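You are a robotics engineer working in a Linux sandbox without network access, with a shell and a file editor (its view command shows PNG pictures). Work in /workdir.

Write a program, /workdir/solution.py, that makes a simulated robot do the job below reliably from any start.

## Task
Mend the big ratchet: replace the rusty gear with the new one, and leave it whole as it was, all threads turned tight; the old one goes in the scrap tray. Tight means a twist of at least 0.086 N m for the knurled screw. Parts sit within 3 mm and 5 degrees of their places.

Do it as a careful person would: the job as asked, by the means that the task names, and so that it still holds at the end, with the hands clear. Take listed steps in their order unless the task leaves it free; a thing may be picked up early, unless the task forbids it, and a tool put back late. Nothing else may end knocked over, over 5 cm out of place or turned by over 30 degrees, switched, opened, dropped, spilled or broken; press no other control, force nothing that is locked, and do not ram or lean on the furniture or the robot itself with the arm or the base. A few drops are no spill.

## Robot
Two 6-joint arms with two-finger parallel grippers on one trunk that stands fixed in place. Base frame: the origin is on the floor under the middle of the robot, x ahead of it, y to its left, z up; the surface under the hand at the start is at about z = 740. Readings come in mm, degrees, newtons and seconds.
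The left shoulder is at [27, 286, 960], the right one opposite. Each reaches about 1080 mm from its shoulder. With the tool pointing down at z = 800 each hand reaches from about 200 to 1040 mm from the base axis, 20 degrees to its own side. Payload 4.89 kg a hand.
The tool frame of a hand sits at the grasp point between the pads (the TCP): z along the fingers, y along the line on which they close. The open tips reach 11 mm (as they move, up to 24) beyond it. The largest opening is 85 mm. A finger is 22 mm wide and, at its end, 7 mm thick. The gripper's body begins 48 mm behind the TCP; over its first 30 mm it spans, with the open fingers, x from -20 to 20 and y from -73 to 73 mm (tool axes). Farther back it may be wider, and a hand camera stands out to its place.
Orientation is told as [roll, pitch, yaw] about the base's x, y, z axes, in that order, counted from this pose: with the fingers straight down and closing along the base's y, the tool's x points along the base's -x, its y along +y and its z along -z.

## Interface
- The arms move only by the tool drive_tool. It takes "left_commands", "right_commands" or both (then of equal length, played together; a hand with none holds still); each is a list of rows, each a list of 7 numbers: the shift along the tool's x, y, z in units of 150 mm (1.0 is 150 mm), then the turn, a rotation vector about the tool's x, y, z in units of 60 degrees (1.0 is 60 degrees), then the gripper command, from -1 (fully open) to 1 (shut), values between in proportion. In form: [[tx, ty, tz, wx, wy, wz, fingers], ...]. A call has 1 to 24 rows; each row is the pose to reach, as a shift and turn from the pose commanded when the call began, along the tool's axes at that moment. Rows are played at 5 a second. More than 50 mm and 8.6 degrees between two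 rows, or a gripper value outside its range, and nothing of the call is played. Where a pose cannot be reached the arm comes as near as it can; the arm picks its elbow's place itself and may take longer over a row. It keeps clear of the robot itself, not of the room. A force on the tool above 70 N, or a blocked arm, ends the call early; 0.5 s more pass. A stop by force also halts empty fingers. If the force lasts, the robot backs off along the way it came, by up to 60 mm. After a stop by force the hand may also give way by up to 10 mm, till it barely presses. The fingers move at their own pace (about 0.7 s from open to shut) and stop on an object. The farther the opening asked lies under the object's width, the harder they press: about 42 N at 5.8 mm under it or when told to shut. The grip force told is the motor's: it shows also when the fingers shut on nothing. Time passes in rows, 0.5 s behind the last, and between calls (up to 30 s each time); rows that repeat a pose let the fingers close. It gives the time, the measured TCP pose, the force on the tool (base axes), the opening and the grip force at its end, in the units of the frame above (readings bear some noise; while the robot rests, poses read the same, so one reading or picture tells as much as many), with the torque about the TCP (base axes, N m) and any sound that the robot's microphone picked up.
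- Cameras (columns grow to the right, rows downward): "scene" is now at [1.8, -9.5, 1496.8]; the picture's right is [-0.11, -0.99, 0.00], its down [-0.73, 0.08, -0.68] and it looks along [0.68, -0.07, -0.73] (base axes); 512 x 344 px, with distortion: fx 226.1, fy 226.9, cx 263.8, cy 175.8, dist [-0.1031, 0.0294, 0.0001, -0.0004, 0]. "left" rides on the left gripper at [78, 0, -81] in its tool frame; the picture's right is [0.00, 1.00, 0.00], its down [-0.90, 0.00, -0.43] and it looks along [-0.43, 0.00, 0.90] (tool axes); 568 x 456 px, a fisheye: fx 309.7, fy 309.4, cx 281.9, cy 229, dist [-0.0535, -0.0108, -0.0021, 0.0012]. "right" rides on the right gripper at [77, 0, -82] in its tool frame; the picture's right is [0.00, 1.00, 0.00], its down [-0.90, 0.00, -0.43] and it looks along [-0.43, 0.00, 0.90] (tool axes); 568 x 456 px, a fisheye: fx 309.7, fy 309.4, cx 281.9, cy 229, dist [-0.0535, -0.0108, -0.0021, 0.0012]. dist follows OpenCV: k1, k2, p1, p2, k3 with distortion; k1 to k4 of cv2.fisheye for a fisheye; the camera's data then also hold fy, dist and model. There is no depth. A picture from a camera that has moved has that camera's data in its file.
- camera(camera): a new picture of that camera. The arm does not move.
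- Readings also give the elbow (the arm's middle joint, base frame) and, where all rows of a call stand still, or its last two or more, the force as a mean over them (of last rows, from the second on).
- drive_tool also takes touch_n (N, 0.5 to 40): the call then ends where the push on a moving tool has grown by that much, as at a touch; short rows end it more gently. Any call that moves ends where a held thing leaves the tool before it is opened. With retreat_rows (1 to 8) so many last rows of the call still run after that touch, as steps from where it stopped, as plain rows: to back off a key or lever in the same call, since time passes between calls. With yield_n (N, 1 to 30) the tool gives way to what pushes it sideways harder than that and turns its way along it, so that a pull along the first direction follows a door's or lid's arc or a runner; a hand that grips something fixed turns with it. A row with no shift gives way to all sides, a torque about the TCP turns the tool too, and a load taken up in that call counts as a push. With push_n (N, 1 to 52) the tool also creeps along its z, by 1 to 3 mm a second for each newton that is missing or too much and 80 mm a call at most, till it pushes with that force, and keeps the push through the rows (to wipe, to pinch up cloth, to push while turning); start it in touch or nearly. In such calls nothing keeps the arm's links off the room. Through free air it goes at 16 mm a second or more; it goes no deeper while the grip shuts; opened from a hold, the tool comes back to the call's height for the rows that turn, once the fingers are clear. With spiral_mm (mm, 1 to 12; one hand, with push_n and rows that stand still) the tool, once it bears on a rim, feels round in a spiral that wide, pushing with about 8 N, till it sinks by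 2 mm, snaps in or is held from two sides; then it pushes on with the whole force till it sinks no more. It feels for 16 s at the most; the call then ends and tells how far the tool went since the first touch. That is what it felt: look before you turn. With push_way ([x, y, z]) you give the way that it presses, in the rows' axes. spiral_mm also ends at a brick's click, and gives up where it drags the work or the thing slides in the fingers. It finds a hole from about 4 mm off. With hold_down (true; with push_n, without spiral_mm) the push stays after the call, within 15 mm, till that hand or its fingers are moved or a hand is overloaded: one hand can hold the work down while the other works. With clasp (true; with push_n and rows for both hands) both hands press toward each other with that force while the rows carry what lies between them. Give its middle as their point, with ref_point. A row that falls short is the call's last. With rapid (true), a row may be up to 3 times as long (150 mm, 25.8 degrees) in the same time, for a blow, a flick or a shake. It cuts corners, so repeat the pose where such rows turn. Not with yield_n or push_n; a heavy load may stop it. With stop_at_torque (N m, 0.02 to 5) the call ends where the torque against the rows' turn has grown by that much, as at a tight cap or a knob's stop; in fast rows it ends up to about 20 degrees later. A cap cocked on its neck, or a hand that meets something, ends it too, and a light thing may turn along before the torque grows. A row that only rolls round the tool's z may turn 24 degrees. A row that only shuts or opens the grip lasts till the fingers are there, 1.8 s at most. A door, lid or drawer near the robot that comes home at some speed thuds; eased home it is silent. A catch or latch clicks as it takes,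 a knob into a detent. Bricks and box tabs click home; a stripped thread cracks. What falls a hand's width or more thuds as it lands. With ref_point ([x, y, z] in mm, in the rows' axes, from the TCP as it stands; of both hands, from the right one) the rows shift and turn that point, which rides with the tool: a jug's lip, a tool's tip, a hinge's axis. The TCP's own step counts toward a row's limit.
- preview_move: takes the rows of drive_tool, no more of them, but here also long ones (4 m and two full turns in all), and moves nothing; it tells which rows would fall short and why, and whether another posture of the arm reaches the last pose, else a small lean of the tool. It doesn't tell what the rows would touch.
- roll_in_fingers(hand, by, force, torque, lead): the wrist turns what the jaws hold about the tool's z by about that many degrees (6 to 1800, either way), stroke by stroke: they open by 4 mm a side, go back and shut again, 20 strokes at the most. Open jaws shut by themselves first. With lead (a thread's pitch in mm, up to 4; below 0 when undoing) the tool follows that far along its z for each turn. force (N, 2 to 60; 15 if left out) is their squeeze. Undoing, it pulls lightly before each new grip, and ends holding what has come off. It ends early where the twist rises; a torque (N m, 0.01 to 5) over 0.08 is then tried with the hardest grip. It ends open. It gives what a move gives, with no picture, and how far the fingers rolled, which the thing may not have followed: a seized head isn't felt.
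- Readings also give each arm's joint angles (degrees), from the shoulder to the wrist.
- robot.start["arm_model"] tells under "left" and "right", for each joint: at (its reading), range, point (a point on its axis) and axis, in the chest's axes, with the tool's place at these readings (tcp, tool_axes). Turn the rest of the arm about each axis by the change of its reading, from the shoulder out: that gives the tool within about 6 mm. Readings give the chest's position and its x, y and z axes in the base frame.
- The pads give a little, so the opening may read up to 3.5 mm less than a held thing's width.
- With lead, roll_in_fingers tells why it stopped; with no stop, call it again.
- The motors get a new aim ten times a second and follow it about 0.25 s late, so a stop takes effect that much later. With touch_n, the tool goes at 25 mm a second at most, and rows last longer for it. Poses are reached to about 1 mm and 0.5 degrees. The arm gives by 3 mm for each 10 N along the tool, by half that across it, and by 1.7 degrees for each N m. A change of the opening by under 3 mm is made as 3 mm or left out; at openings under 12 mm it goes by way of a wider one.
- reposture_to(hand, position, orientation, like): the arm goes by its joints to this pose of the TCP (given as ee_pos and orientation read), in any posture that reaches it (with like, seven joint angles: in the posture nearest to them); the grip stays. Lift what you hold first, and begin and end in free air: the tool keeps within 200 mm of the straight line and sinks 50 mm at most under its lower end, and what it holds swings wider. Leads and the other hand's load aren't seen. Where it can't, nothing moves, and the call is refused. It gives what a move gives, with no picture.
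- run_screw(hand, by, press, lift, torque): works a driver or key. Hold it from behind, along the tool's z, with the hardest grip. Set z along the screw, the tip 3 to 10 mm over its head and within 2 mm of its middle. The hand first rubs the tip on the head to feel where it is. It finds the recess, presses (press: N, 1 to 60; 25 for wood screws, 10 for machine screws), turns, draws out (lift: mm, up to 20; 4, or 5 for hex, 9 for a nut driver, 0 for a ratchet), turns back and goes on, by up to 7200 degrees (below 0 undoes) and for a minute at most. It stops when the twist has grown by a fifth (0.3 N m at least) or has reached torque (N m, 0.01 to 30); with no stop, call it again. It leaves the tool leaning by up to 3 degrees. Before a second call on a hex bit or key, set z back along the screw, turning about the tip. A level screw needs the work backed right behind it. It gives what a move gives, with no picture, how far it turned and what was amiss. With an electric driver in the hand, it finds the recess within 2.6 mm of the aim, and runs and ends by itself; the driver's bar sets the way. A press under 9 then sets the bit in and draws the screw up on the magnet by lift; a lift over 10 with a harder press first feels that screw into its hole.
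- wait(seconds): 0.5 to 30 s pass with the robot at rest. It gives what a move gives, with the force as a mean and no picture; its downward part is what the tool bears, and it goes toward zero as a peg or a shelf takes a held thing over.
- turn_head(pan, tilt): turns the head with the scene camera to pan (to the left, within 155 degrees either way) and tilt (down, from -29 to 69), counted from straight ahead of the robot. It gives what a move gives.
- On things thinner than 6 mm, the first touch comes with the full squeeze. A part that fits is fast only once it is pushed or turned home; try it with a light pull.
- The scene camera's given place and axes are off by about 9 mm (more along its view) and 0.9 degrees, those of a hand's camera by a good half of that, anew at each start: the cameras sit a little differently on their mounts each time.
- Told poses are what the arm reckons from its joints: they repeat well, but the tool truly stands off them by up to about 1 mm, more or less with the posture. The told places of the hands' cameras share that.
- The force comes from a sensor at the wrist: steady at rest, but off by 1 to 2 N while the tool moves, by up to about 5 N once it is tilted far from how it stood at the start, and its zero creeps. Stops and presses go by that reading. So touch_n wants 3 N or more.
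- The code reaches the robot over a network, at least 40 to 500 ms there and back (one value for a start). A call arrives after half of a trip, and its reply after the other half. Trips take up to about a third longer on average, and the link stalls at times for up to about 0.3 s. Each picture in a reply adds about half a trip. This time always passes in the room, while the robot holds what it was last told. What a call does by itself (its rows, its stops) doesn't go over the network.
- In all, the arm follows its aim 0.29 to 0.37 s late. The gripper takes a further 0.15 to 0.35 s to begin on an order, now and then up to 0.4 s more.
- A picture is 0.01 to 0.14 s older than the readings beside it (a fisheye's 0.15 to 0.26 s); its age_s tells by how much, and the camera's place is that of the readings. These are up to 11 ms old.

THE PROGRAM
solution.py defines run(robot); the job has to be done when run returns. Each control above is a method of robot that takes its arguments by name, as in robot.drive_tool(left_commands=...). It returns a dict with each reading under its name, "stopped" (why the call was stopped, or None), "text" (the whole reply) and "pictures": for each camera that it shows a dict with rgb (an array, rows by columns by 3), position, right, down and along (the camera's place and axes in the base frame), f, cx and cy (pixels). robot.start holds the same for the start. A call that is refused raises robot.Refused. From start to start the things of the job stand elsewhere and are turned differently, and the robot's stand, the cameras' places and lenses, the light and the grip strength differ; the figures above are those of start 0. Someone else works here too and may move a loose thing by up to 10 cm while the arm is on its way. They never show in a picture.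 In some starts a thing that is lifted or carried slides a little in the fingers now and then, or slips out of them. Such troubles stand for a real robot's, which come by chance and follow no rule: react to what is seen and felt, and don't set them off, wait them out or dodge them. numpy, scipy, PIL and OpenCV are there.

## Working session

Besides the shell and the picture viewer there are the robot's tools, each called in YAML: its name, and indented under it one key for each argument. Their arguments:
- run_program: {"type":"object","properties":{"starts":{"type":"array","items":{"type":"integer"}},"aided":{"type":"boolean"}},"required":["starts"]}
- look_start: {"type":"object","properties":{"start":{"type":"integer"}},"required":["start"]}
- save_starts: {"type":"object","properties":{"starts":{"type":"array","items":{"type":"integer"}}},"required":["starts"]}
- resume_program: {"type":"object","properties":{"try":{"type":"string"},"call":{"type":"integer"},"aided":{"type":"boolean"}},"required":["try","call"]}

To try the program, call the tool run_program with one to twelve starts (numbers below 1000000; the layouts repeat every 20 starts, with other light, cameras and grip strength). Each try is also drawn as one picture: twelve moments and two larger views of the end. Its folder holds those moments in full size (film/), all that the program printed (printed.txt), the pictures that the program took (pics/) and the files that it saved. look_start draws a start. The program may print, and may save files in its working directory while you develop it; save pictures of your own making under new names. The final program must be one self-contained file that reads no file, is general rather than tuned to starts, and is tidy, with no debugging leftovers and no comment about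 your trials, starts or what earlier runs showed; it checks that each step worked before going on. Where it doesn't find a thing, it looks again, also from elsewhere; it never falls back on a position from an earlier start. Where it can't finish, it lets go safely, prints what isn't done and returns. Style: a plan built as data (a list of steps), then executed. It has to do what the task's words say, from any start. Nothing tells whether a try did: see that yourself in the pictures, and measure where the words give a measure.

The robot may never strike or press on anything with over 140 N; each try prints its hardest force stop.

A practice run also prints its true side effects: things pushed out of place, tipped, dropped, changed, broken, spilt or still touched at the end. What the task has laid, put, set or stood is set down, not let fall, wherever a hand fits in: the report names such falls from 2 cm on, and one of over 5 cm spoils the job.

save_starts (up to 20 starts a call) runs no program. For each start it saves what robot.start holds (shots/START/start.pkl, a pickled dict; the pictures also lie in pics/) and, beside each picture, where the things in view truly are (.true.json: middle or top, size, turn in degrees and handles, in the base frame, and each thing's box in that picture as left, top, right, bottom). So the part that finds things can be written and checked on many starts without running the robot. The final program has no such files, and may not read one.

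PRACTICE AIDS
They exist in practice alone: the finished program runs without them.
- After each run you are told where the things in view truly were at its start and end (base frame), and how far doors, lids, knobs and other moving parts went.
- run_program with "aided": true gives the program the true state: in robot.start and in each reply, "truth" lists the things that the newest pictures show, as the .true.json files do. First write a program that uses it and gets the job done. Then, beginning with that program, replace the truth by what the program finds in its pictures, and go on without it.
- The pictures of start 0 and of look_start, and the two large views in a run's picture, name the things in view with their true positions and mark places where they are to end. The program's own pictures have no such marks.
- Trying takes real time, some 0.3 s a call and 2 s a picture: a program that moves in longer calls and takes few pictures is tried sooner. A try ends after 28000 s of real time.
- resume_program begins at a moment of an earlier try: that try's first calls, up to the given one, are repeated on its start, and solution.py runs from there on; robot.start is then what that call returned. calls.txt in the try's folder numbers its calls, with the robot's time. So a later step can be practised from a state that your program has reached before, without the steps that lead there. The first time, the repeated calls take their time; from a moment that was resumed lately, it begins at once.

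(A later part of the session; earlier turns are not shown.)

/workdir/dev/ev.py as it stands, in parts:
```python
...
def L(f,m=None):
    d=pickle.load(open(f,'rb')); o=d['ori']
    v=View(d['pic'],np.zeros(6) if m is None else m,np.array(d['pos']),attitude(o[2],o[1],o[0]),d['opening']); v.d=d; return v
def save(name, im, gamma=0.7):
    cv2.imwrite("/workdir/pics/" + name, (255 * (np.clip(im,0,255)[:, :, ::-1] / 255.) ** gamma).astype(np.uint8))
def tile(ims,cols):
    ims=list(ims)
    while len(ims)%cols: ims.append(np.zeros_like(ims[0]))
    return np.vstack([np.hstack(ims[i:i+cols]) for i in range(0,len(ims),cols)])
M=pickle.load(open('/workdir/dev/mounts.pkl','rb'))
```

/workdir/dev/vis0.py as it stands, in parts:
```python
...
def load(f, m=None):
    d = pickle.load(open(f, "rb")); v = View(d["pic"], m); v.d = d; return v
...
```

View /workdir/pics/m.png

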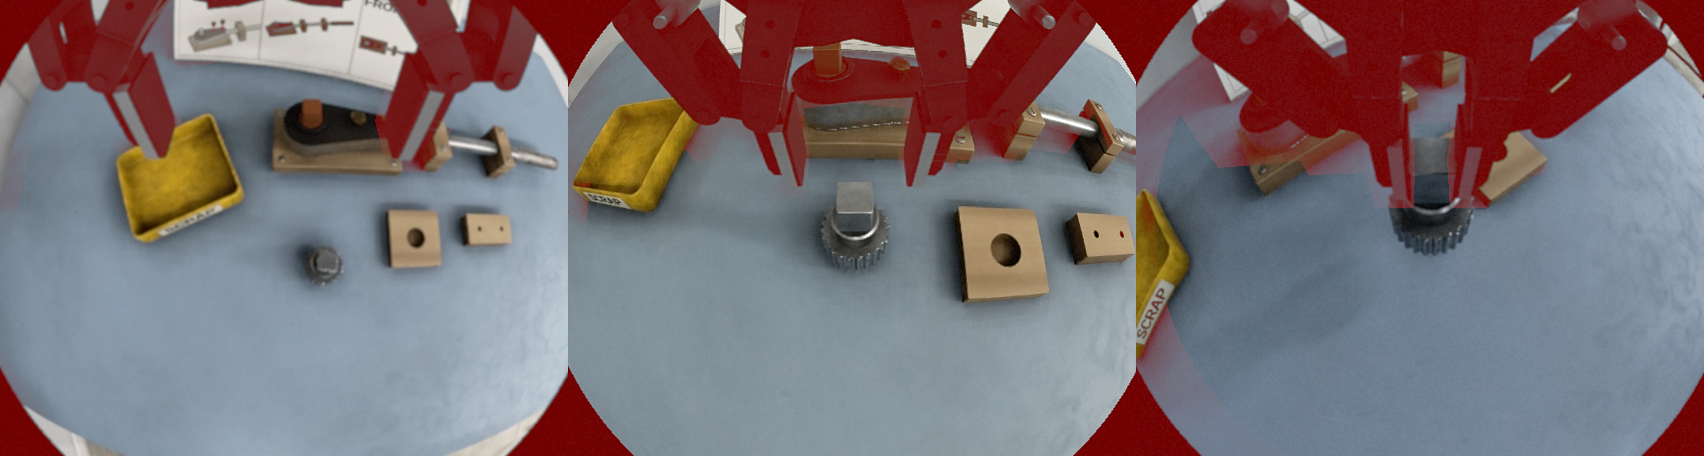

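```bash
cd /workdir; ls; ls src dev runs; cat src/p1_head.py; cat src/p2_view.py
```

```text
dev
pics
runs
shots
solution.py
src
start0
dev:
e1.py
e10.py
e2.py
e3.py
e4.py
e5.py
e6.py
e7.py
e8.py
e9.py
ev.py
lib0.py
m4.npy
mont.py
mounts.pkl
t1.py
t2.py
t3.py
t4.py
t5.py
vis0.py

runs:
002_start1
003_start4
004_start4
005_start4
006_start4
007_start4
008_start4
009_start4
010_start4
011_start4
012_start20
012_start21
012_start22
012_start23
012_start25
012_start26
012_start27
012_start28
012_start29
012_start30
012_start31
012_start32

src:
p1_head.py
p2_view.py
"""Mend the big ratchet: exchange its rusty gear for the new one and close it again.

Lengths are in mm and angles in degrees, in the robot's base frame. The job is the
list PLAN at the end of this file; every step looks, acts and checks its own result.
"""
from collections import namedtuple

import cv2
import numpy as np
from scipy import ndimage, optimize
from scipy.spatial.transform import Rotation

# The parts' dimensions. Heights of fixed things count from the table.
TABLE = 740.0
BODY_TOP = TABLE + 50.0
GEAR_SEAT = TABLE + 23.0
THREADS = {"inner": 53.0, "outer": 90.0}     # from the gear's axis toward the handle
PLATE, BOSS, BOSS_WIDTH = 5.0, 14.0, 38.6    # the cover: plate's top, collar's top and width
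HEAD, SHANK, HEAD_WIDTH = 14.0, 11.0, 16.7   # a knurled screw
PITCH, THREAD_DEPTH = 1.0, 5.5
GEAR_HEIGHT, GEAR_RIM, SQUARE = 63.0, 26.5, 19.0
BLOCK_TOP, BLOCK_HOLE = TABLE + 20.0, 22.0   # the screw block; its holes lie this far from its middle
GEAR_BLOCK_LIFT = 8.0                        # a gear in the gear block stands this much higher
TRAY_FLOOR, TRAY_RIM = TABLE + 4.0, TABLE + 32.0

UP = np.array([0.0, 0.0, 1.0])
FINGERS_DOWN = np.diag([-1.0, 1.0, -1.0])
CAMERA_IN_TOOL = np.array([77.5, 0.0, -81.5])

Pose = namedtuple("Pose", "xy yaw z score", defaults=(0.0, 1.0))


class Trouble(Exception):
    """A step could not be done."""


def heading(yaw):
    return np.array([np.cos(np.radians(yaw)), np.sin(np.radians(yaw))])


def bearing(vector):
    return float(np.degrees(np.arctan2(vector[1], vector[0])))


def wrap(angle, period=360.0):
    return (angle + period / 2) % period - period / 2


def point(xy, z):
    return np.array([xy[0], xy[1], z], float)


def distance(a, b):
    return float(np.linalg.norm(np.subtract(a[:2], b[:2])))


def attitude(yaw=0.0, pitch=0.0, roll=0.0):
    return Rotation.from_euler("xyz", [roll, pitch, yaw], degrees=True).as_matrix() @ FINGERS_DOWN


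def tip_reach(opening):
    """How far the finger tips stand beyond the TCP at this opening."""
    return float(np.interp(opening, [0, 17, 30, 45, 60, 85], [23.4, 23.6, 23.0, 21.1, 18.3, 10.4]))


# ---------------------------------------------------------------------------- pictures

class View:
    """A hand camera's picture, with the geometry to relate its pixels to the room."""

    def __init__(self, picture, mount, tcp, axes, opening):
        self.rgb = picture["rgb"]
        left, _, right = np.linalg.svd(np.array([picture[k] for k in ("right", "down", "along")], float).T)
        self.told_axes, self.told_place = left @ right, np.array(picture["position"], float)
        self.focal = np.array([picture["f"], picture["fy"]], float)
        self.centre = np.array([picture["cx"], picture["cy"]], float)
        self.lens = np.array(picture["dist"], float)
        self.tcp, self.tool_axes, self.opening = tcp, axes, opening
        self.set_mount(mount)
        self.smooth = cv2.GaussianBlur(self.rgb.astype(np.float32), (0, 0), 0.7)
        self.clear = self._clear_of_hand()
        blueness = self.smooth[..., 2] - self.smooth[..., 0]
        self.table_colour = np.median(self.smooth[blueness >= np.percentile(blueness[self.clear], 65)], axis=0)

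    def set_mount(self, mount):
        """Correct the told camera pose by a shift and a turn along the camera's own axes."""
        self.place = self.told_place + self.told_axes @ mount[:3]
        self.axes = self.told_axes @ Rotation.from_rotvec(mount[3:], degrees=True).as_matrix()
        return self

    def project(self, points):
        q = (np.asarray(points, float) - self.place) @ self.axes
        radius = np.maximum(np.hypot(q[..., 0], q[..., 1]), 1e-9)
        angle = np.minimum(np.arctan2(radius, q[..., 2]), 1.45)
        bent = angle * np.polyval([*self.lens[::-1], 1.0], angle ** 2)
        return q[..., :2] * (bent / radius)[..., None] * self.focal + self.centre

    def on_level(self, pixel, z):
        """The point at height z that shows at this pixel."""
        m = (np.asarray(pixel, float) - self.centre) / self.focal
        angle = bent = max(np.linalg.norm(m), 1e-9)
        for _ in range(15):
            angle = bent / np.polyval([*self.lens[::-1], 1.0], angle ** 2)
        ray = self.axes @ np.append(m * np.sin(angle) / bent, np.cos(angle))
        return (self.place + ray * (z - self.place[2]) / ray[2])[:2]

    def _clear_of_hand(self):
        rows, cols = np.indices(self.rgb.shape[:2])
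        off_axis = np.hypot((cols - self.centre[0]) / self.focal[0], (rows - self.centre[1]) / self.focal[1])
        clear = (off_axis < 0.86).astype(np.uint8)
        half, tip = self.opening / 2, tip_reach(self.opening)
        boxes = [(13, half - 1.5, half + 15, -20, tip + 2), (21, half - 1.5, half + 32, -45, tip - 36),
                 (21, half + 10, 75, -70, tip - 45), (38, 0, 45, -110, -52)]
        for wide, y0, y1, z0, z1 in boxes:
            for side in (-1, 1):
                corners = np.array([(x, side * y, z) for x in (-wide, wide)
                                    for y in np.linspace(y0, y1, 3) for z in np.linspace(z0, z1, 3)])
                pixels = self.project(self.tcp + corners @ self.tool_axes.T)
                cv2.fillConvexPoly(clear, cv2.convexHull(pixels.round().astype(np.int32)), 0)
        return clear.astype(bool)

    def sample(self, points):
        """The colours at these points of the room, and whether each point is in clear view."""
        pixels = self.project(points).astype(np.float32)
        shape = pixels.shape[:-1]
        at = pixels.reshape(-1, 2).T[::-1]
        colours = [ndimage.map_coordinates(self.smooth[..., c], at, order=1, mode="nearest") for c in range(3)]
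        seen = ndimage.map_coordinates(self.clear, at, order=0, mode="constant")
        return np.stack(colours, -1).reshape(*shape, 3), seen.reshape(shape)

    def tones(self, points):
        """Lightness, redness and yellowness (log ratios to the table's colour) at these points."""
        colours, seen = self.sample(points)
        q = np.log((colours + 4) / (self.table_colour + 4))
        return q.mean(-1), q[..., 0] - q[..., 1], q[..., 1] - q[..., 2], seen


class Map:
    """A square piece of a picture, redrawn as a plan at one height and sorted by material."""

    def __init__(self, view, centre, z, half, step):
        line = np.arange(-half, half + step / 2, step)
        self.xy = np.stack(np.meshgrid(centre[0] + line, centre[1] + line, indexing="ij"), -1)
        self.step = step
        light, red, yellow, self.seen = view.tones(np.dstack([self.xy, np.full(self.xy.shape[:2], z)]))
        self.light, self.red, self.yellow = light, red, yellow
        self.rust = self.seen & (red > 0.7) & (yellow < 1.4 * red) & (light > -1.75)
        self.tray = self.seen & (yellow > 1.35) & (red < 0.75)
        self.wood = self.seen & (red > 0.24) & (red < 0.55) & (yellow > 0.3) & (yellow < 0.62) & (light > -0.55)
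        self.black = self.seen & (light < -1.45) & (yellow < 0.5)
        self.table = self.seen & (red + yellow < 0.14) & (light > -1.3) & (light < 0.38)

    def blobs(self, mask, least, most, clean=3.0):
        """The mask's patches with an area within bounds, largest first, each as its points."""
        kernel = cv2.getStructuringElement(cv2.MORPH_ELLIPSE, (int(clean / self.step) | 1,) * 2)
        labels, count = ndimage.label(cv2.morphologyEx(mask.astype(np.uint8), cv2.MORPH_OPEN, kernel))
        areas = np.bincount(labels.ravel()) * self.step ** 2
        return [self.xy[labels == k] for k in np.argsort(-areas) if k and least <= areas[k] <= most]


# An outline is an array of edge points in a thing's own frame: x, y, the edge's normal,
# its height, and its height where the camera sees the wall below it instead.

def circle(x, radius, z, foot=None, start=0.0, end=360.0):
    count = max(int(np.radians(end - start) * radius / 2.0), 12)
    angles = np.radians(start + (np.arange(count) + 0.5) * (end - start) / count)
    return np.array([(x + radius * np.cos(a), radius * np.sin(a), np.cos(a), np.sin(a), z,
                      z if foot is None else foot) for a in angles])


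def rectangle(length, width, z, spacing=2.0):
    rows = []
    for side in (-1, 1):
        rows += [(x, side * width / 2, 0, side, z, z) for x in np.linspace(-1, 1, int(length / spacing)) * (length / 2 - 2)]
        rows += [(side * length / 2, y, side, 0, z, z) for y in np.linspace(-1, 1, int(width / spacing)) * (width / 2 - 2)]
    return np.array(rows)


def teardrop(z, foot):
    big, small, span = 30.0, 14.0, THREADS["outer"]
    angle = np.degrees(np.arccos((big - small) / span))
    parts = [circle(0, big, z, foot, angle, 360 - angle), circle(span, small, z, foot, -angle, angle)]
    for normal in (heading(angle), heading(-angle)):
        ends = big * normal, np.array([span, 0]) + small * normal
        parts.append([(*xy, *normal, z, foot) for xy in np.linspace(*ends, 40)])
    return np.vstack(parts)


def edge_scores(view, outline, poses, width, dark):
    """How well the outline lies on edges of the picture for each pose (x, y, yaw, z), from 0 to 1."""
    turn = np.exp(1j * np.radians(poses[:, 2:3]))
    places = (outline[:, 0] + 1j * outline[:, 1]) * turn + poses[:, :1] + 1j * poses[:, 1:2]
    normals = (outline[:, 2] + 1j * outline[:, 3]) * turn
    facing = ((complex(*view.place[:2]) - places) * normals.conj()).real > 0
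    heights = np.where(facing, outline[:, 5], outline[:, 4]) + poses[:, 3:]
    (outer, seen), (inner, also) = (view.sample(np.stack([p.real, p.imag, heights], -1))
                                    for p in (places + width * normals, places - width * normals))
    step = (outer - inner) / view.table_colour
    if dark:
        strength = np.maximum(step.mean(-1), 0) * (inner.mean(-1) < 0.45 * view.table_colour.mean())
    else:
        strength = np.sqrt((step ** 2).mean(-1) + 4 * step.var(-1))
    return (strength / (strength + 0.2) * seen * also).mean(-1)


def fit_outline(view, outline, guess, reach, turn, dark=False):
    """The pose near the guess at which the outline fits the picture best."""
    best = np.array([*guess.xy, guess.yaw, guess.z], float)
    arm = np.hypot(outline[:, 0], outline[:, 1]).max()
    step = float(np.clip(reach / 5, 0.6, 2.0))
    thinned = outline[::max(len(outline) // 70, 1)]
    while step > 0.05:
        shifts = np.arange(-round(reach / step), round(reach / step) + 1) * step
        turn_step = np.degrees(step / arm)
        turns = np.arange(-round(turn / turn_step), round(turn / turn_step) + 1) * turn_step
        poses = best + np.stack(np.meshgrid(shifts, shifts, turns, [0.0]), -1).reshape(-1, 4)
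        scores = np.concatenate([edge_scores(view, thinned if step > 1 else outline, poses[k:k + 2000],
                                             max(step, 0.7), dark) for k in range(0, len(poses), 2000)])
        best = poses[scores.argmax()]
        reach, turn, step = step, turn_step * (turn > 0), step / 2
    return Pose(best[:2], float(best[2]), float(best[3]), float(scores.max()))


def hole_centre(view, xy, z, radius):
    """The middle of the dark hole near xy, or None if there is no hole of about this radius."""
    for _ in range(4):
        plan = Map(view, xy, z, radius + 3.5, 0.2)
        apart = np.linalg.norm(plan.xy - xy, axis=-1)
        shade = np.exp(plan.light)
        around = np.median(shade[(apart > radius + 1.5) & (apart < radius + 3.5)])
        weight = np.clip((0.85 - shade / around) / 0.3, 0, 1) * (apart < radius + 1.5)
        size = np.sqrt(weight.sum() / np.pi) * plan.step
        if size < 0.4 * radius:
            return None
        xy = np.tensordot(weight, plan.xy, 2) / weight.sum()
    return xy if 0.7 * radius < size < 1.3 * radius and plan.seen[apart < radius].all() else None
```

```bash
cd /workdir; cat dev/ev.py; cat dev/lib0.py; cat dev/t4.py; cat dev/t5.py
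```

```text
import pickle,glob,sys,time
import numpy as np
np.set_printoptions(precision=2,suppress=True,linewidth=220)
import os
for f in sorted(glob.glob('/workdir/src/p[123]_*.py')): exec(open(f).read())
def L(f,m=None):
    d=pickle.load(open(f,'rb')); o=d['ori']
    v=View(d['pic'],np.zeros(6) if m is None else m,np.array(d['pos']),attitude(o[2],o[1],o[0]),d['opening']); v.d=d; return v
def save(name, im, gamma=0.7):
    cv2.imwrite("/workdir/pics/" + name, (255 * (np.clip(im,0,255)[:, :, ::-1] / 255.) ** gamma).astype(np.uint8))
def tile(ims,cols):
    ims=list(ims)
    while len(ims)%cols: ims.append(np.zeros_like(ims[0]))
    return np.vstack([np.hstack(ims[i:i+cols]) for i in range(0,len(ims),cols)])
M=pickle.load(open('/workdir/dev/mounts.pkl','rb'))
import numpy as np, cv2, pickle
from scipy.spatial.transform import Rotation as Rot

DOWN = np.diag([-1.0, 1.0, -1.0])

def rot(roll=0.0, pitch=0.0, yaw=0.0):
    return Rot.from_euler("xyz", [roll, pitch, yaw], degrees=True).as_matrix() @ DOWN

def gcmd(opening):
    return float(np.clip(1 - 2 * opening / 85.0, -1, 1))

class Arm:
    def __init__(s, robot, side):
        s.robot, s.side = robot, side
        s.take(robot.start); s.sync()
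        s.g = -1.0 if s.r[side+"_finger_force"] < 3 and s.opening > 80 else (1.0 if s.r[side+"_finger_force"] > 3 else gcmd(s.opening))
    def take(s, r):
        s.r = r
        s.pos = np.array(r[s.side + "_ee_pos"], float)
        s.ori = r[s.side + "_orientation"]
        s.R = rot(*s.ori)
        s.force = np.array(r[s.side + "_contact_force"], float)
        s.torque = np.array(r[s.side + "_ft_torque"], float)
        s.opening = r[s.side + "_opening"]
        s.ff = r[s.side + "_finger_force"]
    def sync(s):
        s.cp, s.cR = s.pos.copy(), s.R.copy()
    def row(s, p, R, g):
        t = s.cR.T @ (np.asarray(p, float) - s.cp) / 150.0
        w = Rot.from_matrix(s.cR.T @ R).as_rotvec(degrees=True)
        n = np.linalg.norm(w)
        if n > 1e-6 and np.linalg.norm(w - s.lastw) > 180: w = w * (1 - 360 / n)
        s.lastw = w; w = w / 60.0
        return [*map(float, t), *map(float, w), float(g)]
    def drive(s, poses, **kw):
        s.lastw = np.zeros(3); rows = [s.row(*p) for p in poses]
        r = s.robot.drive_tool(**{s.side + "_commands": rows}, **kw)
        s.take(r)
        s.g = poses[-1][2]
        if r["stopped"] or "push_n" in kw:
            s.sync()
        else:
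            s.cp, s.cR = np.array(poses[-1][0], float), poses[-1][1]
        return r
    def move(s, p=None, R=None, opening=None, step=40.0, turn=8.0, hold=0, **kw):
        p = s.cp.copy() if p is None else np.asarray(p, float)
        R = s.cR if R is None else R
        g = s.g if opening is None else gcmd(opening)
        w = Rot.from_matrix(s.cR.T @ R).as_rotvec()
        n = int(max(1, np.ceil(np.linalg.norm(p - s.cp) / step), np.ceil(np.degrees(np.linalg.norm(w)) / turn)))
        poses = [(s.cp + (p - s.cp) * k / n, s.cR @ Rot.from_rotvec(w * k / n).as_matrix(), g) for k in range(1, n + 1)]
        poses += [poses[-1]] * hold
        while poses:
            r = s.drive(poses[:20], **kw); poses = poses[20:]
            if r["stopped"]: break
        return r
    def say(s, tag, full=False):
        print(tag, "t", s.r["time"], "pos", s.pos, "ori", s.ori, "F", s.force, "T", s.torque, "open", s.opening, "ff", s.ff, "stop", s.r["stopped"])
        if full: print(extra(s.r))
    def snap(s, name):
        r = s.robot.camera(camera=s.side)
        pic = r["pictures"][s.side]
        pickle.dump(dict(pic=pic, pos=s.pos, ori=s.ori, opening=s.opening, truth=r.get("truth")), open(name + ".pkl", "wb"))
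        cv2.imwrite(name + ".png", pic["rgb"][:, :, ::-1])
        return pic
    def aim(s, target, dist, R):
        """put the camera dist from target, looking straight at it"""
        cam = np.asarray(target, float) - dist * (R @ np.array([-0.43, 0, 0.903]))
        return s.move(cam - R @ np.array([77.5, 0, -81.5]), R)

def extra(r):
    return " | ".join(l for l in r["text"].split("\n") if not l.startswith(("left_", "right_", "chest", "head", "time")))

def thing(truth, name):
    t = truth["things"] if isinstance(truth, dict) else truth
    return [x for x in t if x["name"] == name]

def tr(a, *names):
    t = a.r.get("truth")
    for n in names:
        for x in thing(t, n): print("     ", n, x["centre"], x["yaw"], x["tilt"], x["foot_top_z"])
from vis0 import *
from scipy.optimize import least_squares
import glob
np.set_printoptions(precision=2,suppress=True,linewidth=200)
def holes(v,c,z):
    res=0.25
    im=v.ortho(c,z,25,50,res).astype(np.float32)[...,0]
    g=cv2.GaussianBlur(im,(0,0),2.0/res)/cv2.GaussianBlur(im,(0,0),5/res)
    d=int(44/res); s=np.maximum(g[:,:-d],g[:,d:]); w=cv2.GaussianBlur(im,(0,0),5/res); s=s+(np.minimum(w[:,:-d],w[:,d:])<0.6*w.max())
    i,j=np.unravel_index(s.argmin(),s.shape); out=[]
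    for jj in (j,j+d):
        p=np.array([c[0]+25-i*res,c[1]+50-jj*res])
        for _ in range(3):
            o=v.ortho(p,z,7,7,0.125).astype(np.float32)[...,0]
            ax=np.linspace(7,-7,113); X,Y=np.meshgrid(ax,ax,indexing='ij'); r=np.hypot(X,Y)
            ring=np.median(o[(r>5)&(r<7)])
            wgt=np.clip((0.85-o/ring)/0.3,0,1)*(r<5)
            p=p+[(wgt*X).sum()/wgt.sum(),(wgt*Y).sum()/wgt.sum()]
        out.append(v.project([*p,z]))
    return out, np.sqrt(wgt.sum()/64/np.pi)
M={}
for d in sorted(glob.glob('../runs/012_start*')):
    vs=[load(f'{d}/cal{k}.pkl') for k in range(5)]
    B=np.array(vs[0].d['known']['screw block']['centre'][:2])
    obs=[holes(v,B,760) for v in vs]
    def res(x,idx,sz):
        u=np.array([np.cos(x[9]),np.sin(x[9]),0])*22
        return np.concatenate([(vs[k].set(x[:6]).project([x[6:9]+u,x[6:9]-u])-obs[k][0]).ravel()/0.3 for k in idx]+[x[:3]/5,x[3:6]/0.5,[(x[8]-760)/sz]])
    x0=[0,0,0,0,0,0,*B,760,np.pi/2]
    r=least_squares(res,x0,args=(range(5),30.)); r2=least_squares(res,x0,args=(range(5),.1)); r3=least_squares(res,x0,args=(range(4),.1))
    print(d[-2:],r.x[:6],r.x[6:9]-[*B,760],'rms',np.sqrt((r.fun[:20]**2).mean()).round(2)*.3,'|',r2.x[:6],r2.x[6:8]-B,'|',r3.x[:6]-r2.x[:6],round(obs[3][1],2))
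    M[d[-2:]]=r2.x[:6]
pickle.dump(M,open('mounts.pkl','wb'))
def col(v,P):
    uv=v.project(P).round().astype(int); return np.median(v.rgb[uv[1]-2:uv[1]+3,uv[0]-2:uv[0]+3].reshape(-1,3),0)+4
for d in sorted(glob.glob('../runs/012_start*')):
    v=load(d+'/rat1.pkl',M[d[-2:]]); w=load(d+'/survey.pkl',M[d[-2:]]); k=v.d['known']
    G=np.array(k['rusty gear']['centre']); G[2]=0
    t=np.median(v.rgb[40:280,100:470].reshape(-1,3),0)+4
    t2=np.median(w.rgb[40:280,100:470].reshape(-1,3),0)+4
    def f(c,t): q=np.log(c/t); return '%5.2f %5.2f %5.2f'%(q.mean(),q[0]-q[1],q[1]-q[2])
    print(d[-2:],t2,'rust',f(col(v,G+[0,0,826]),t2),'wood',f(col(w,np.array(k['gear block']['centre'])+[22,22,7]),t2),'brass',f(col(v,G+[0,-53,809]),t2),f(col(v,G+[0,-90,809]),t2),'cov',f(col(v,G+[-12,-35,795]),t2),'tray',f(col(w,np.array(k['scrap tray']['centre'])),t2),'gear',f(col(w,np.array(k['new gear']['centre'])+[0,0,31]),t2))
from ev import *
rows=[]
for d in sorted(glob.glob('../runs/012_start*')):
    m=M[d[-2:]]; out=[]
    t=time.time()
    for n in ('rat0','rat1'):
        v=L(f'{d}/{n}.pkl',m); G=np.array(v.d['known']['rusty gear']['centre'][:2])
        p=fit_outline(v,teardrop(PLATE,0),Pose(G+[2,-3],-88,BODY_TOP),8,6,dark=True); out+=[*(p.xy-G),p.yaw+90,p.score]
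        p=fit_outline(v,rectangle(SQUARE,SQUARE,0,1),Pose(G+[1,-1],-88,826),3,6); out+=[*(p.xy-G),p.score]
        for k in (53,90):
            S=G+[0,-k]
            p=fit_outline(v,circle(0,8.3,0),Pose(S+[1,1],0,809),2,0); out+=[*(p.xy-S),p.score]
    v=L(f'{d}/newnear.pkl',m); g=v.d['known']['new gear']; N=np.array(g['centre'][:2])
    p=fit_outline(v,rectangle(SQUARE,SQUARE,0,1),Pose(N+[1,-1],g['yaw']+3,803),4,8); out+=[*(p.xy-N),wrap(p.yaw-g['yaw'],90),p.score]
    rows.append(out); print(d[-2:],np.array(out),round(time.time()-t,1))
rows=np.array(rows); print('mn',rows.mean(0)); print('sd',rows.std(0))
ims=[]
for f in ['../runs/012_start20/survey.pkl','../runs/012_start23/newnear.pkl','../runs/012_start28/held.pkl']:
    v=L(f,M[f.split('/')[2][-2:]]); im=v.rgb.copy(); im[~v.clear,0]=np.maximum(im[~v.clear,0],80); ims.append(im[::-1,::-1])
save('m.png',tile(ims,3))
```

```bash
cd /workdir; cat dev/e10.py; cat dev/e6.py | head -80; cat runs/012_start20/calls.txt | head -20; python3 -c "
import pickle
d=pickle.load(open('runs/012_start20/survey.pkl','rb'))
for k,v in d['known'].items(): print(k,v)
print({k:(v if k!='rgb' else v.shape) for k,v in d['pic'].items()})
"
```

```text
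def run(robot):
    Z = np.array([0, 0, 1.])
    a = Arm(robot, "right"); b = Arm(robot, "left")
    known = {}
    def upd(r, tag):
        for t in r["truth"]["things"] if isinstance(r["truth"], dict) else r["truth"]:
            if "centre" not in t or t["name"] == "knurled screw": continue
            o = known.get(t["name"])
            if o and (np.linalg.norm(np.subtract(o["centre"], t["centre"])) > 3): print("MOVED", tag, r["time"], t["name"], o["centre"], t["centre"], t["yaw"], t["tilt"])
            known[t["name"]] = t
    def snap(arm, name):
        r = robot.camera(camera=arm.side); upd(r, name)
        pickle.dump(dict(pic=r["pictures"][arm.side], pos=arm.pos, ori=arm.ori, opening=arm.opening, truth=r["truth"], known=dict(known)), open(name + ".pkl", "wb"))
    def at(n): return np.array(known[n]["centre"], float) * [1, 1, 0]
    upd(robot.start, "start")
    b.move([560, 400, 1000], rot(0, 12, 0)); snap(b, "lsurvey")
    a.move([600, -60, 1000], rot(0, 12, 0)); snap(a, "survey")
    B = at("screw block")
    a.move(B + 900 * Z, rot(), hold=1); snap(a, "cal0")
    a.move(B + 850 * Z, rot(0, 0, -90), hold=1); snap(a, "cal1")
    a.drive([(B + 850 * Z, rot(0, 0, -90 + 22.5 * min(i, 8)), -1) for i in range(1, 10)]); snap(a, "cal2")
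    a.move(B + 810 * Z, rot(), hold=1); snap(a, "cal3")
    a.move(B + [50, 0, 840], rot(0, 25, 0), hold=1); snap(a, "cal4")
    G = at("rusty gear")
    a.move(B + 900 * Z, rot())
    a.move(G + [35, -50, 870], rot(0, 15, 0), hold=1); snap(a, "rat0")
    a.move(G + [0, -50, 860], rot(), hold=1); snap(a, "rat1")
    for k in range(3):
        N = at("new gear")
        a.move(N + [20, 0, 880], rot(0, 15, 0), hold=1); snap(a, "new%d" % k)
        if np.linalg.norm(at("new gear") - N) < 3: break
    yaw = (known["new gear"]["yaw"] + 45) % 90 - 45; top = known["new gear"]["foot_top_z"][1]
    a.move(N + (top + 45) * Z, rot(0, 0, yaw), opening=45, hold=1); snap(a, "newnear")
    if np.linalg.norm(at("new gear") - N) > 3: return
    a.move(N + (top + 5) * Z, step=15); a.move(opening=0, hold=4); a.say("grip")
    def rel(tag):
        t = thing(a.r["truth"], "new gear")
        print(tag, a.r["time"], [((np.array(x["centre"]) - a.pos).round(), x["tilt"]) for x in t], a.opening, a.ff, a.force, extra(a.r)[60:])
    rel("grip")
    for i, p in enumerate([N + 850 * Z, N + 905 * Z, G + [-100, -60, 905], G + [-200, -100, 905], N + 905 * Z, N + 850 * Z]):
        a.move(p, step=25); rel(i)
    a.snap("held")
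    if a.opening > 5:
        a.move(N + (top + 15) * Z); a.move(N + (top - 3) * Z, step=2, touch_n=5); rel("down")
    a.move(opening=45, hold=2); a.move(N + 900 * Z)
def run(robot):
    a = Arm(robot, "right")
    G = np.array([680, -40, 0.]); N = np.array([579, -31, 0.]); Z = np.array([0, 0, 1.])
    a.move(N + 860 * Z, rot(0, 0, 39), opening=40); a.move(N + 808 * Z, step=15); a.snap("at")
    a.move(opening=0, hold=4); a.say("grip"); tr(a, "new gear")
    a.move(N + 875 * Z, step=15); a.snap("held"); a.move(G + 875 * Z, rot(), hold=1); a.say("over"); a.snap("over"); tr(a, "new gear")
    for off in ([2.5, 0, 0], [0, -1.5, 0], [0, 0, 0]):
        a.move(G + off + 862 * Z)
        a.move(G + off + 826 * Z, step=2, touch_n=5); a.say("down %s" % off); tr(a, "new gear"); 
    a.move(opening=40, hold=3); a.say("open"); tr(a, "new gear")
    a.move(G + 880 * Z); a.snap("gearin")
    P = np.array([449.8, -100.5, 0.])
    a.move(P + 880 * Z, opening=55); a.move(P + 790 * Z); a.move(P + 768 * Z, step=8)
    a.move(opening=0, hold=4); a.say("grip"); tr(a, "ratchet cover")
    a.move(P + 875 * Z, step=20); a.move(G + 875 * Z); a.move(G + 860 * Z, hold=1); a.snap("cov_over"); tr(a, "ratchet cover")
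    for off in ([2, 0, 0], [0, -1.2, 0], [0, 0, 0]):
        a.move(G + off + 857 * Z)
        a.move(G + off + 812 * Z, step=2.5, touch_n=5); a.say("down %s" % off); tr(a, "ratchet cover", "new gear")
    a.snap("cov_on")
    a.move(opening=55, hold=3); a.say("open"); tr(a, "ratchet cover")
    a.move(G + 870 * Z); a.aim(G + [0, -70, 795], 130, rot(0, 25.5, 0)); a.snap("holes")
    a.move(G + [-60, -100, 880], rot(), opening=30)
    H = np.array([565, -312, 0.]); S = np.array([680, -93, 0.])
    a.move(H + 880 * Z); a.move(H + 800 * Z); a.move(H + 786.5 * Z, step=6)
    a.move(opening=0, hold=4); a.say("grip"); tr(a, "knurled screw")
    a.move(H + 810 * Z, step=6); a.move(H + 860 * Z); a.move(S + 860 * Z); a.move(S + 840 * Z, hold=1); a.snap("scr_over"); tr(a, "knurled screw")
    for off in ([2, 0, 0], [0, -1.2, 0], [0, 0, 0]):
        a.move(S + off + 840 * Z)
        a.move(S + off + 820 * Z, step=1.5, touch_n=4); a.say("down %s" % off); tr(a, "ratchet cover", "knurled screw")
1 2.0 s drive_tool
2 2.2 s camera
3 5.0 s drive_tool
4 5.2 s camera
5 8.0 s drive_tool
6 8.2 s camera
7 11.8 s drive_tool
8 12.1 s camera
9 14.9 s drive_tool
10 15.1 s camera
11 18.7 s drive_tool
12 18.9 s camera
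13 20.9 s drive_tool
14 21.2 s camera
15 22.9 s drive_tool
16 25.4 s drive_tool
17 25.6 s camera
18 27.2 s drive_tool
19 27.6 s camera
20 29.6 s drive_tool
new gear {'name': 'new gear', 'centre': [573.0, -103.0, 771.0], 'size': [42.0, 42.0, 63.0], 'yaw': -9.0, 'tilt': 0, 'foot_top_z': [740.0, 803.0]}
ratchet cover {'name': 'ratchet cover', 'centre': [730.0, -127.0, 797.0], 'size': [134.0, 60.0, 14.0], 'yaw': -90.0, 'tilt': 0, 'foot_top_z': [790.0, 804.0]}
rusty gear {'name': 'rusty gear', 'centre': [730.0, -90.0, 794.0], 'size': [42.0, 42.0, 63.0], 'yaw': -90.0, 'tilt': 0, 'foot_top_z': [763.0, 826.0]}
scrap tray {'name': 'scrap tray', 'centre': [678.0, 71.0, 756.0], 'size': [140.0, 120.0, 32.0], 'yaw': -66.0, 'tilt': 0, 'foot_top_z': [740.0, 772.0]}
screw block {'name': 'screw block', 'centre': [615.0, -340.0, 750.0], 'size': [84.0, 40.0, 20.0], 'yaw': -90.0, 'tilt': 0, 'foot_top_z': [740.0, 760.0]}
gear block {'name': 'gear block', 'centre': [605.0, -220.0, 746.0], 'size': [68.0, 68.0, 13.0], 'yaw': -90.0, 'tilt': 0, 'foot_top_z': [740.0, 753.0]}
leaflet {'name': 'leaflet', 'centre': [951.0, -106.0, 873.0], 'size': [420.0, 193.0, 265.0], 'yaw': -102.0, 'tilt': 0, 'foot_top_z': [740.0, 1005.0]}
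{'position': array([ 541.7,  -60.3, 1094.4]), 'right': array([0.0022, 1.    , 0.0016]), 'down': array([ 0.9725, -0.0025,  0.2331]), 'along': array([ 0.2331,  0.0011, -0.9725]), 'f': 309.7, 'cx': 281.9, 'cy': 229.0, 'fy': 309.4, 'dist': array([-0.0535, -0.0108, -0.0021,  0.0012]), 'model': 'fisheye', 'age_s': 0.243, 'rgb': (456, 568, 3)}
```

```bash
cd /workdir/dev; python3 -c "
from ev import *
ims=[]
for s in ['20','21','22','23','25','26','27','28','29','30','31','32']:
    v=L(f'../runs/012_start{s}/survey.pkl',M[s]); ims.append(cv2.resize(v.rgb[::-1,::-1],None,fx=0.8,fy=0.8,interpolation=cv2.INTER_AREA))
save('m.png',tile(ims,4))
"
```

```text
(no output)
```

View /workdir/pics/m.png

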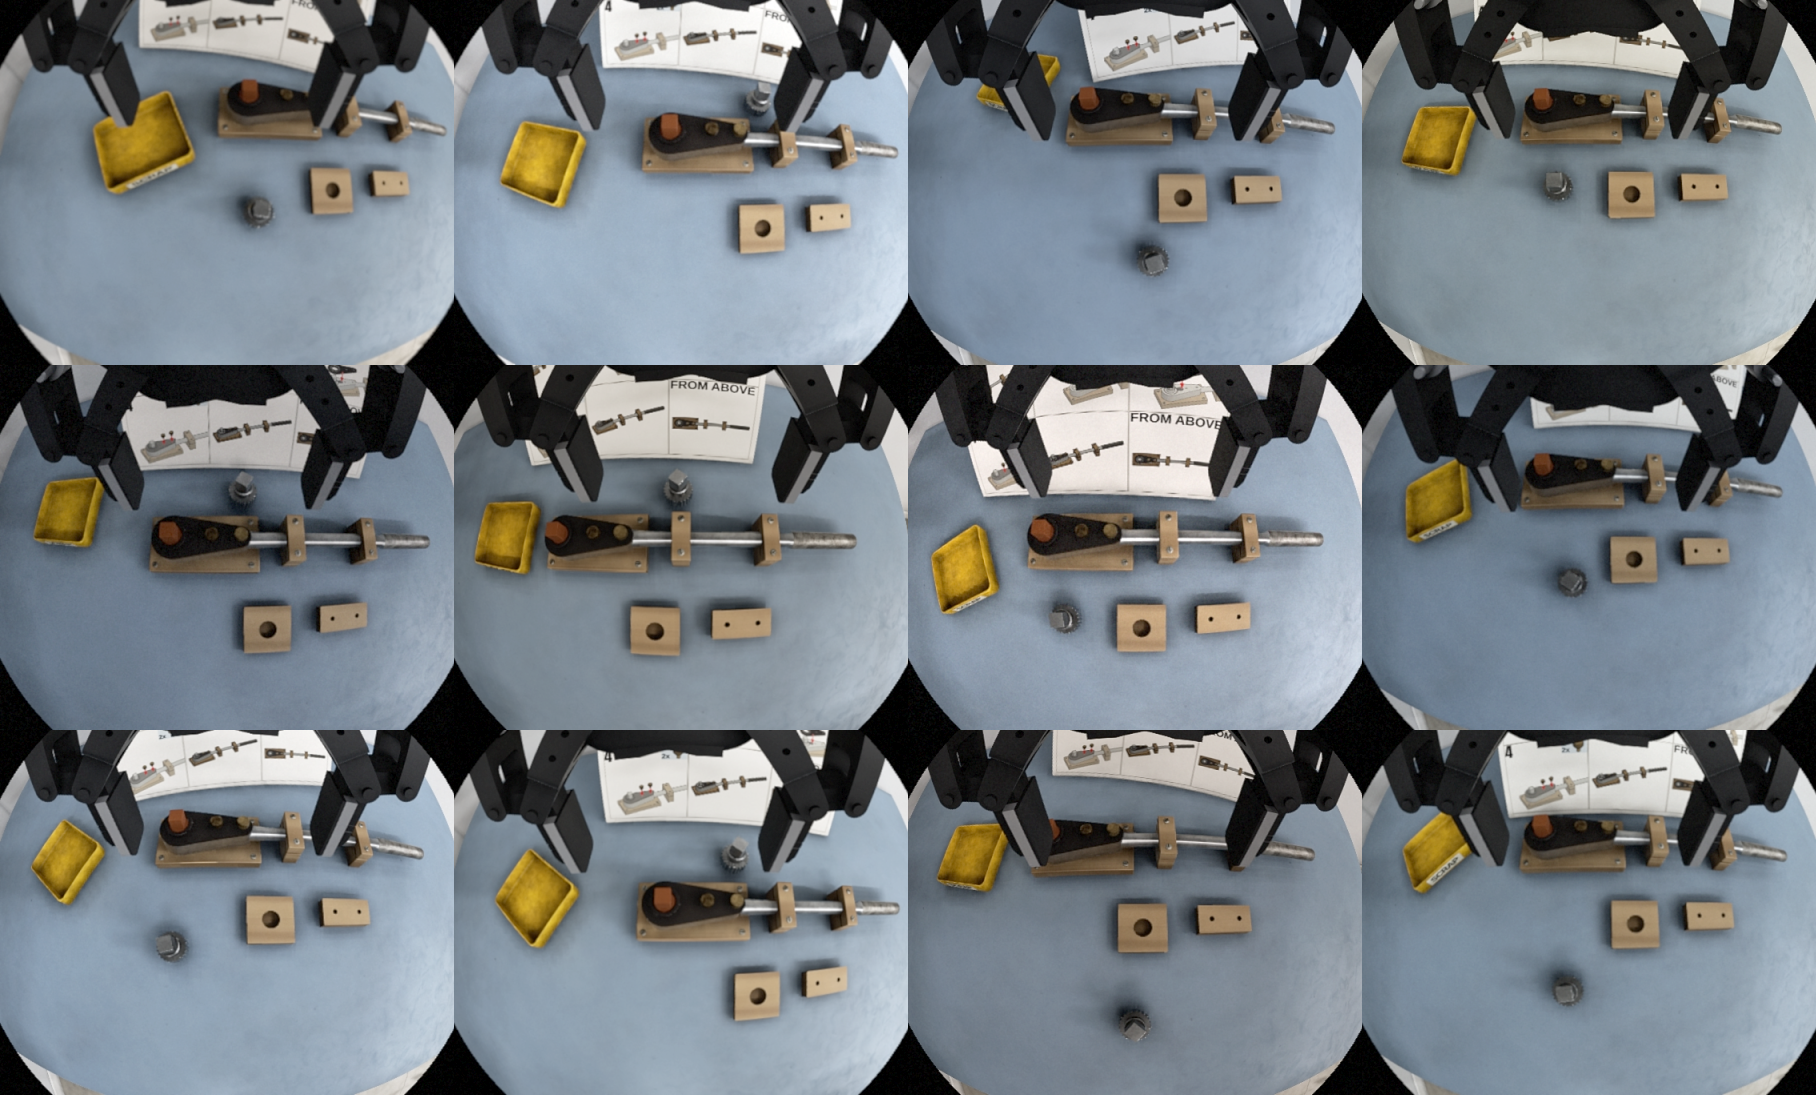

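```bash
cd /workdir/dev; cat > t6.py <<'E'
from ev import *
ims=[]
for s in ['20','21','22','23','25','26','27','28','29','30','31','32']:
    v=L(f'../runs/012_start{s}/survey.pkl',M[s])
    p=Map(v,[640,-60],760,400,2.0)
    im=np.zeros(p.seen.shape+(3,),np.uint8); im[p.seen]=(200,200,200); im[p.table]=(90,120,170); im[p.wood]=(200,150,100); im[p.tray]=(255,230,0); im[p.black]=(40,40,40); im[p.rust]=(220,40,0)
    ims.append(im[::-1,::-1][40:340])
save('m.png',tile(ims,4),1)
E
python3 t6.py
```

```text
(no output)
```

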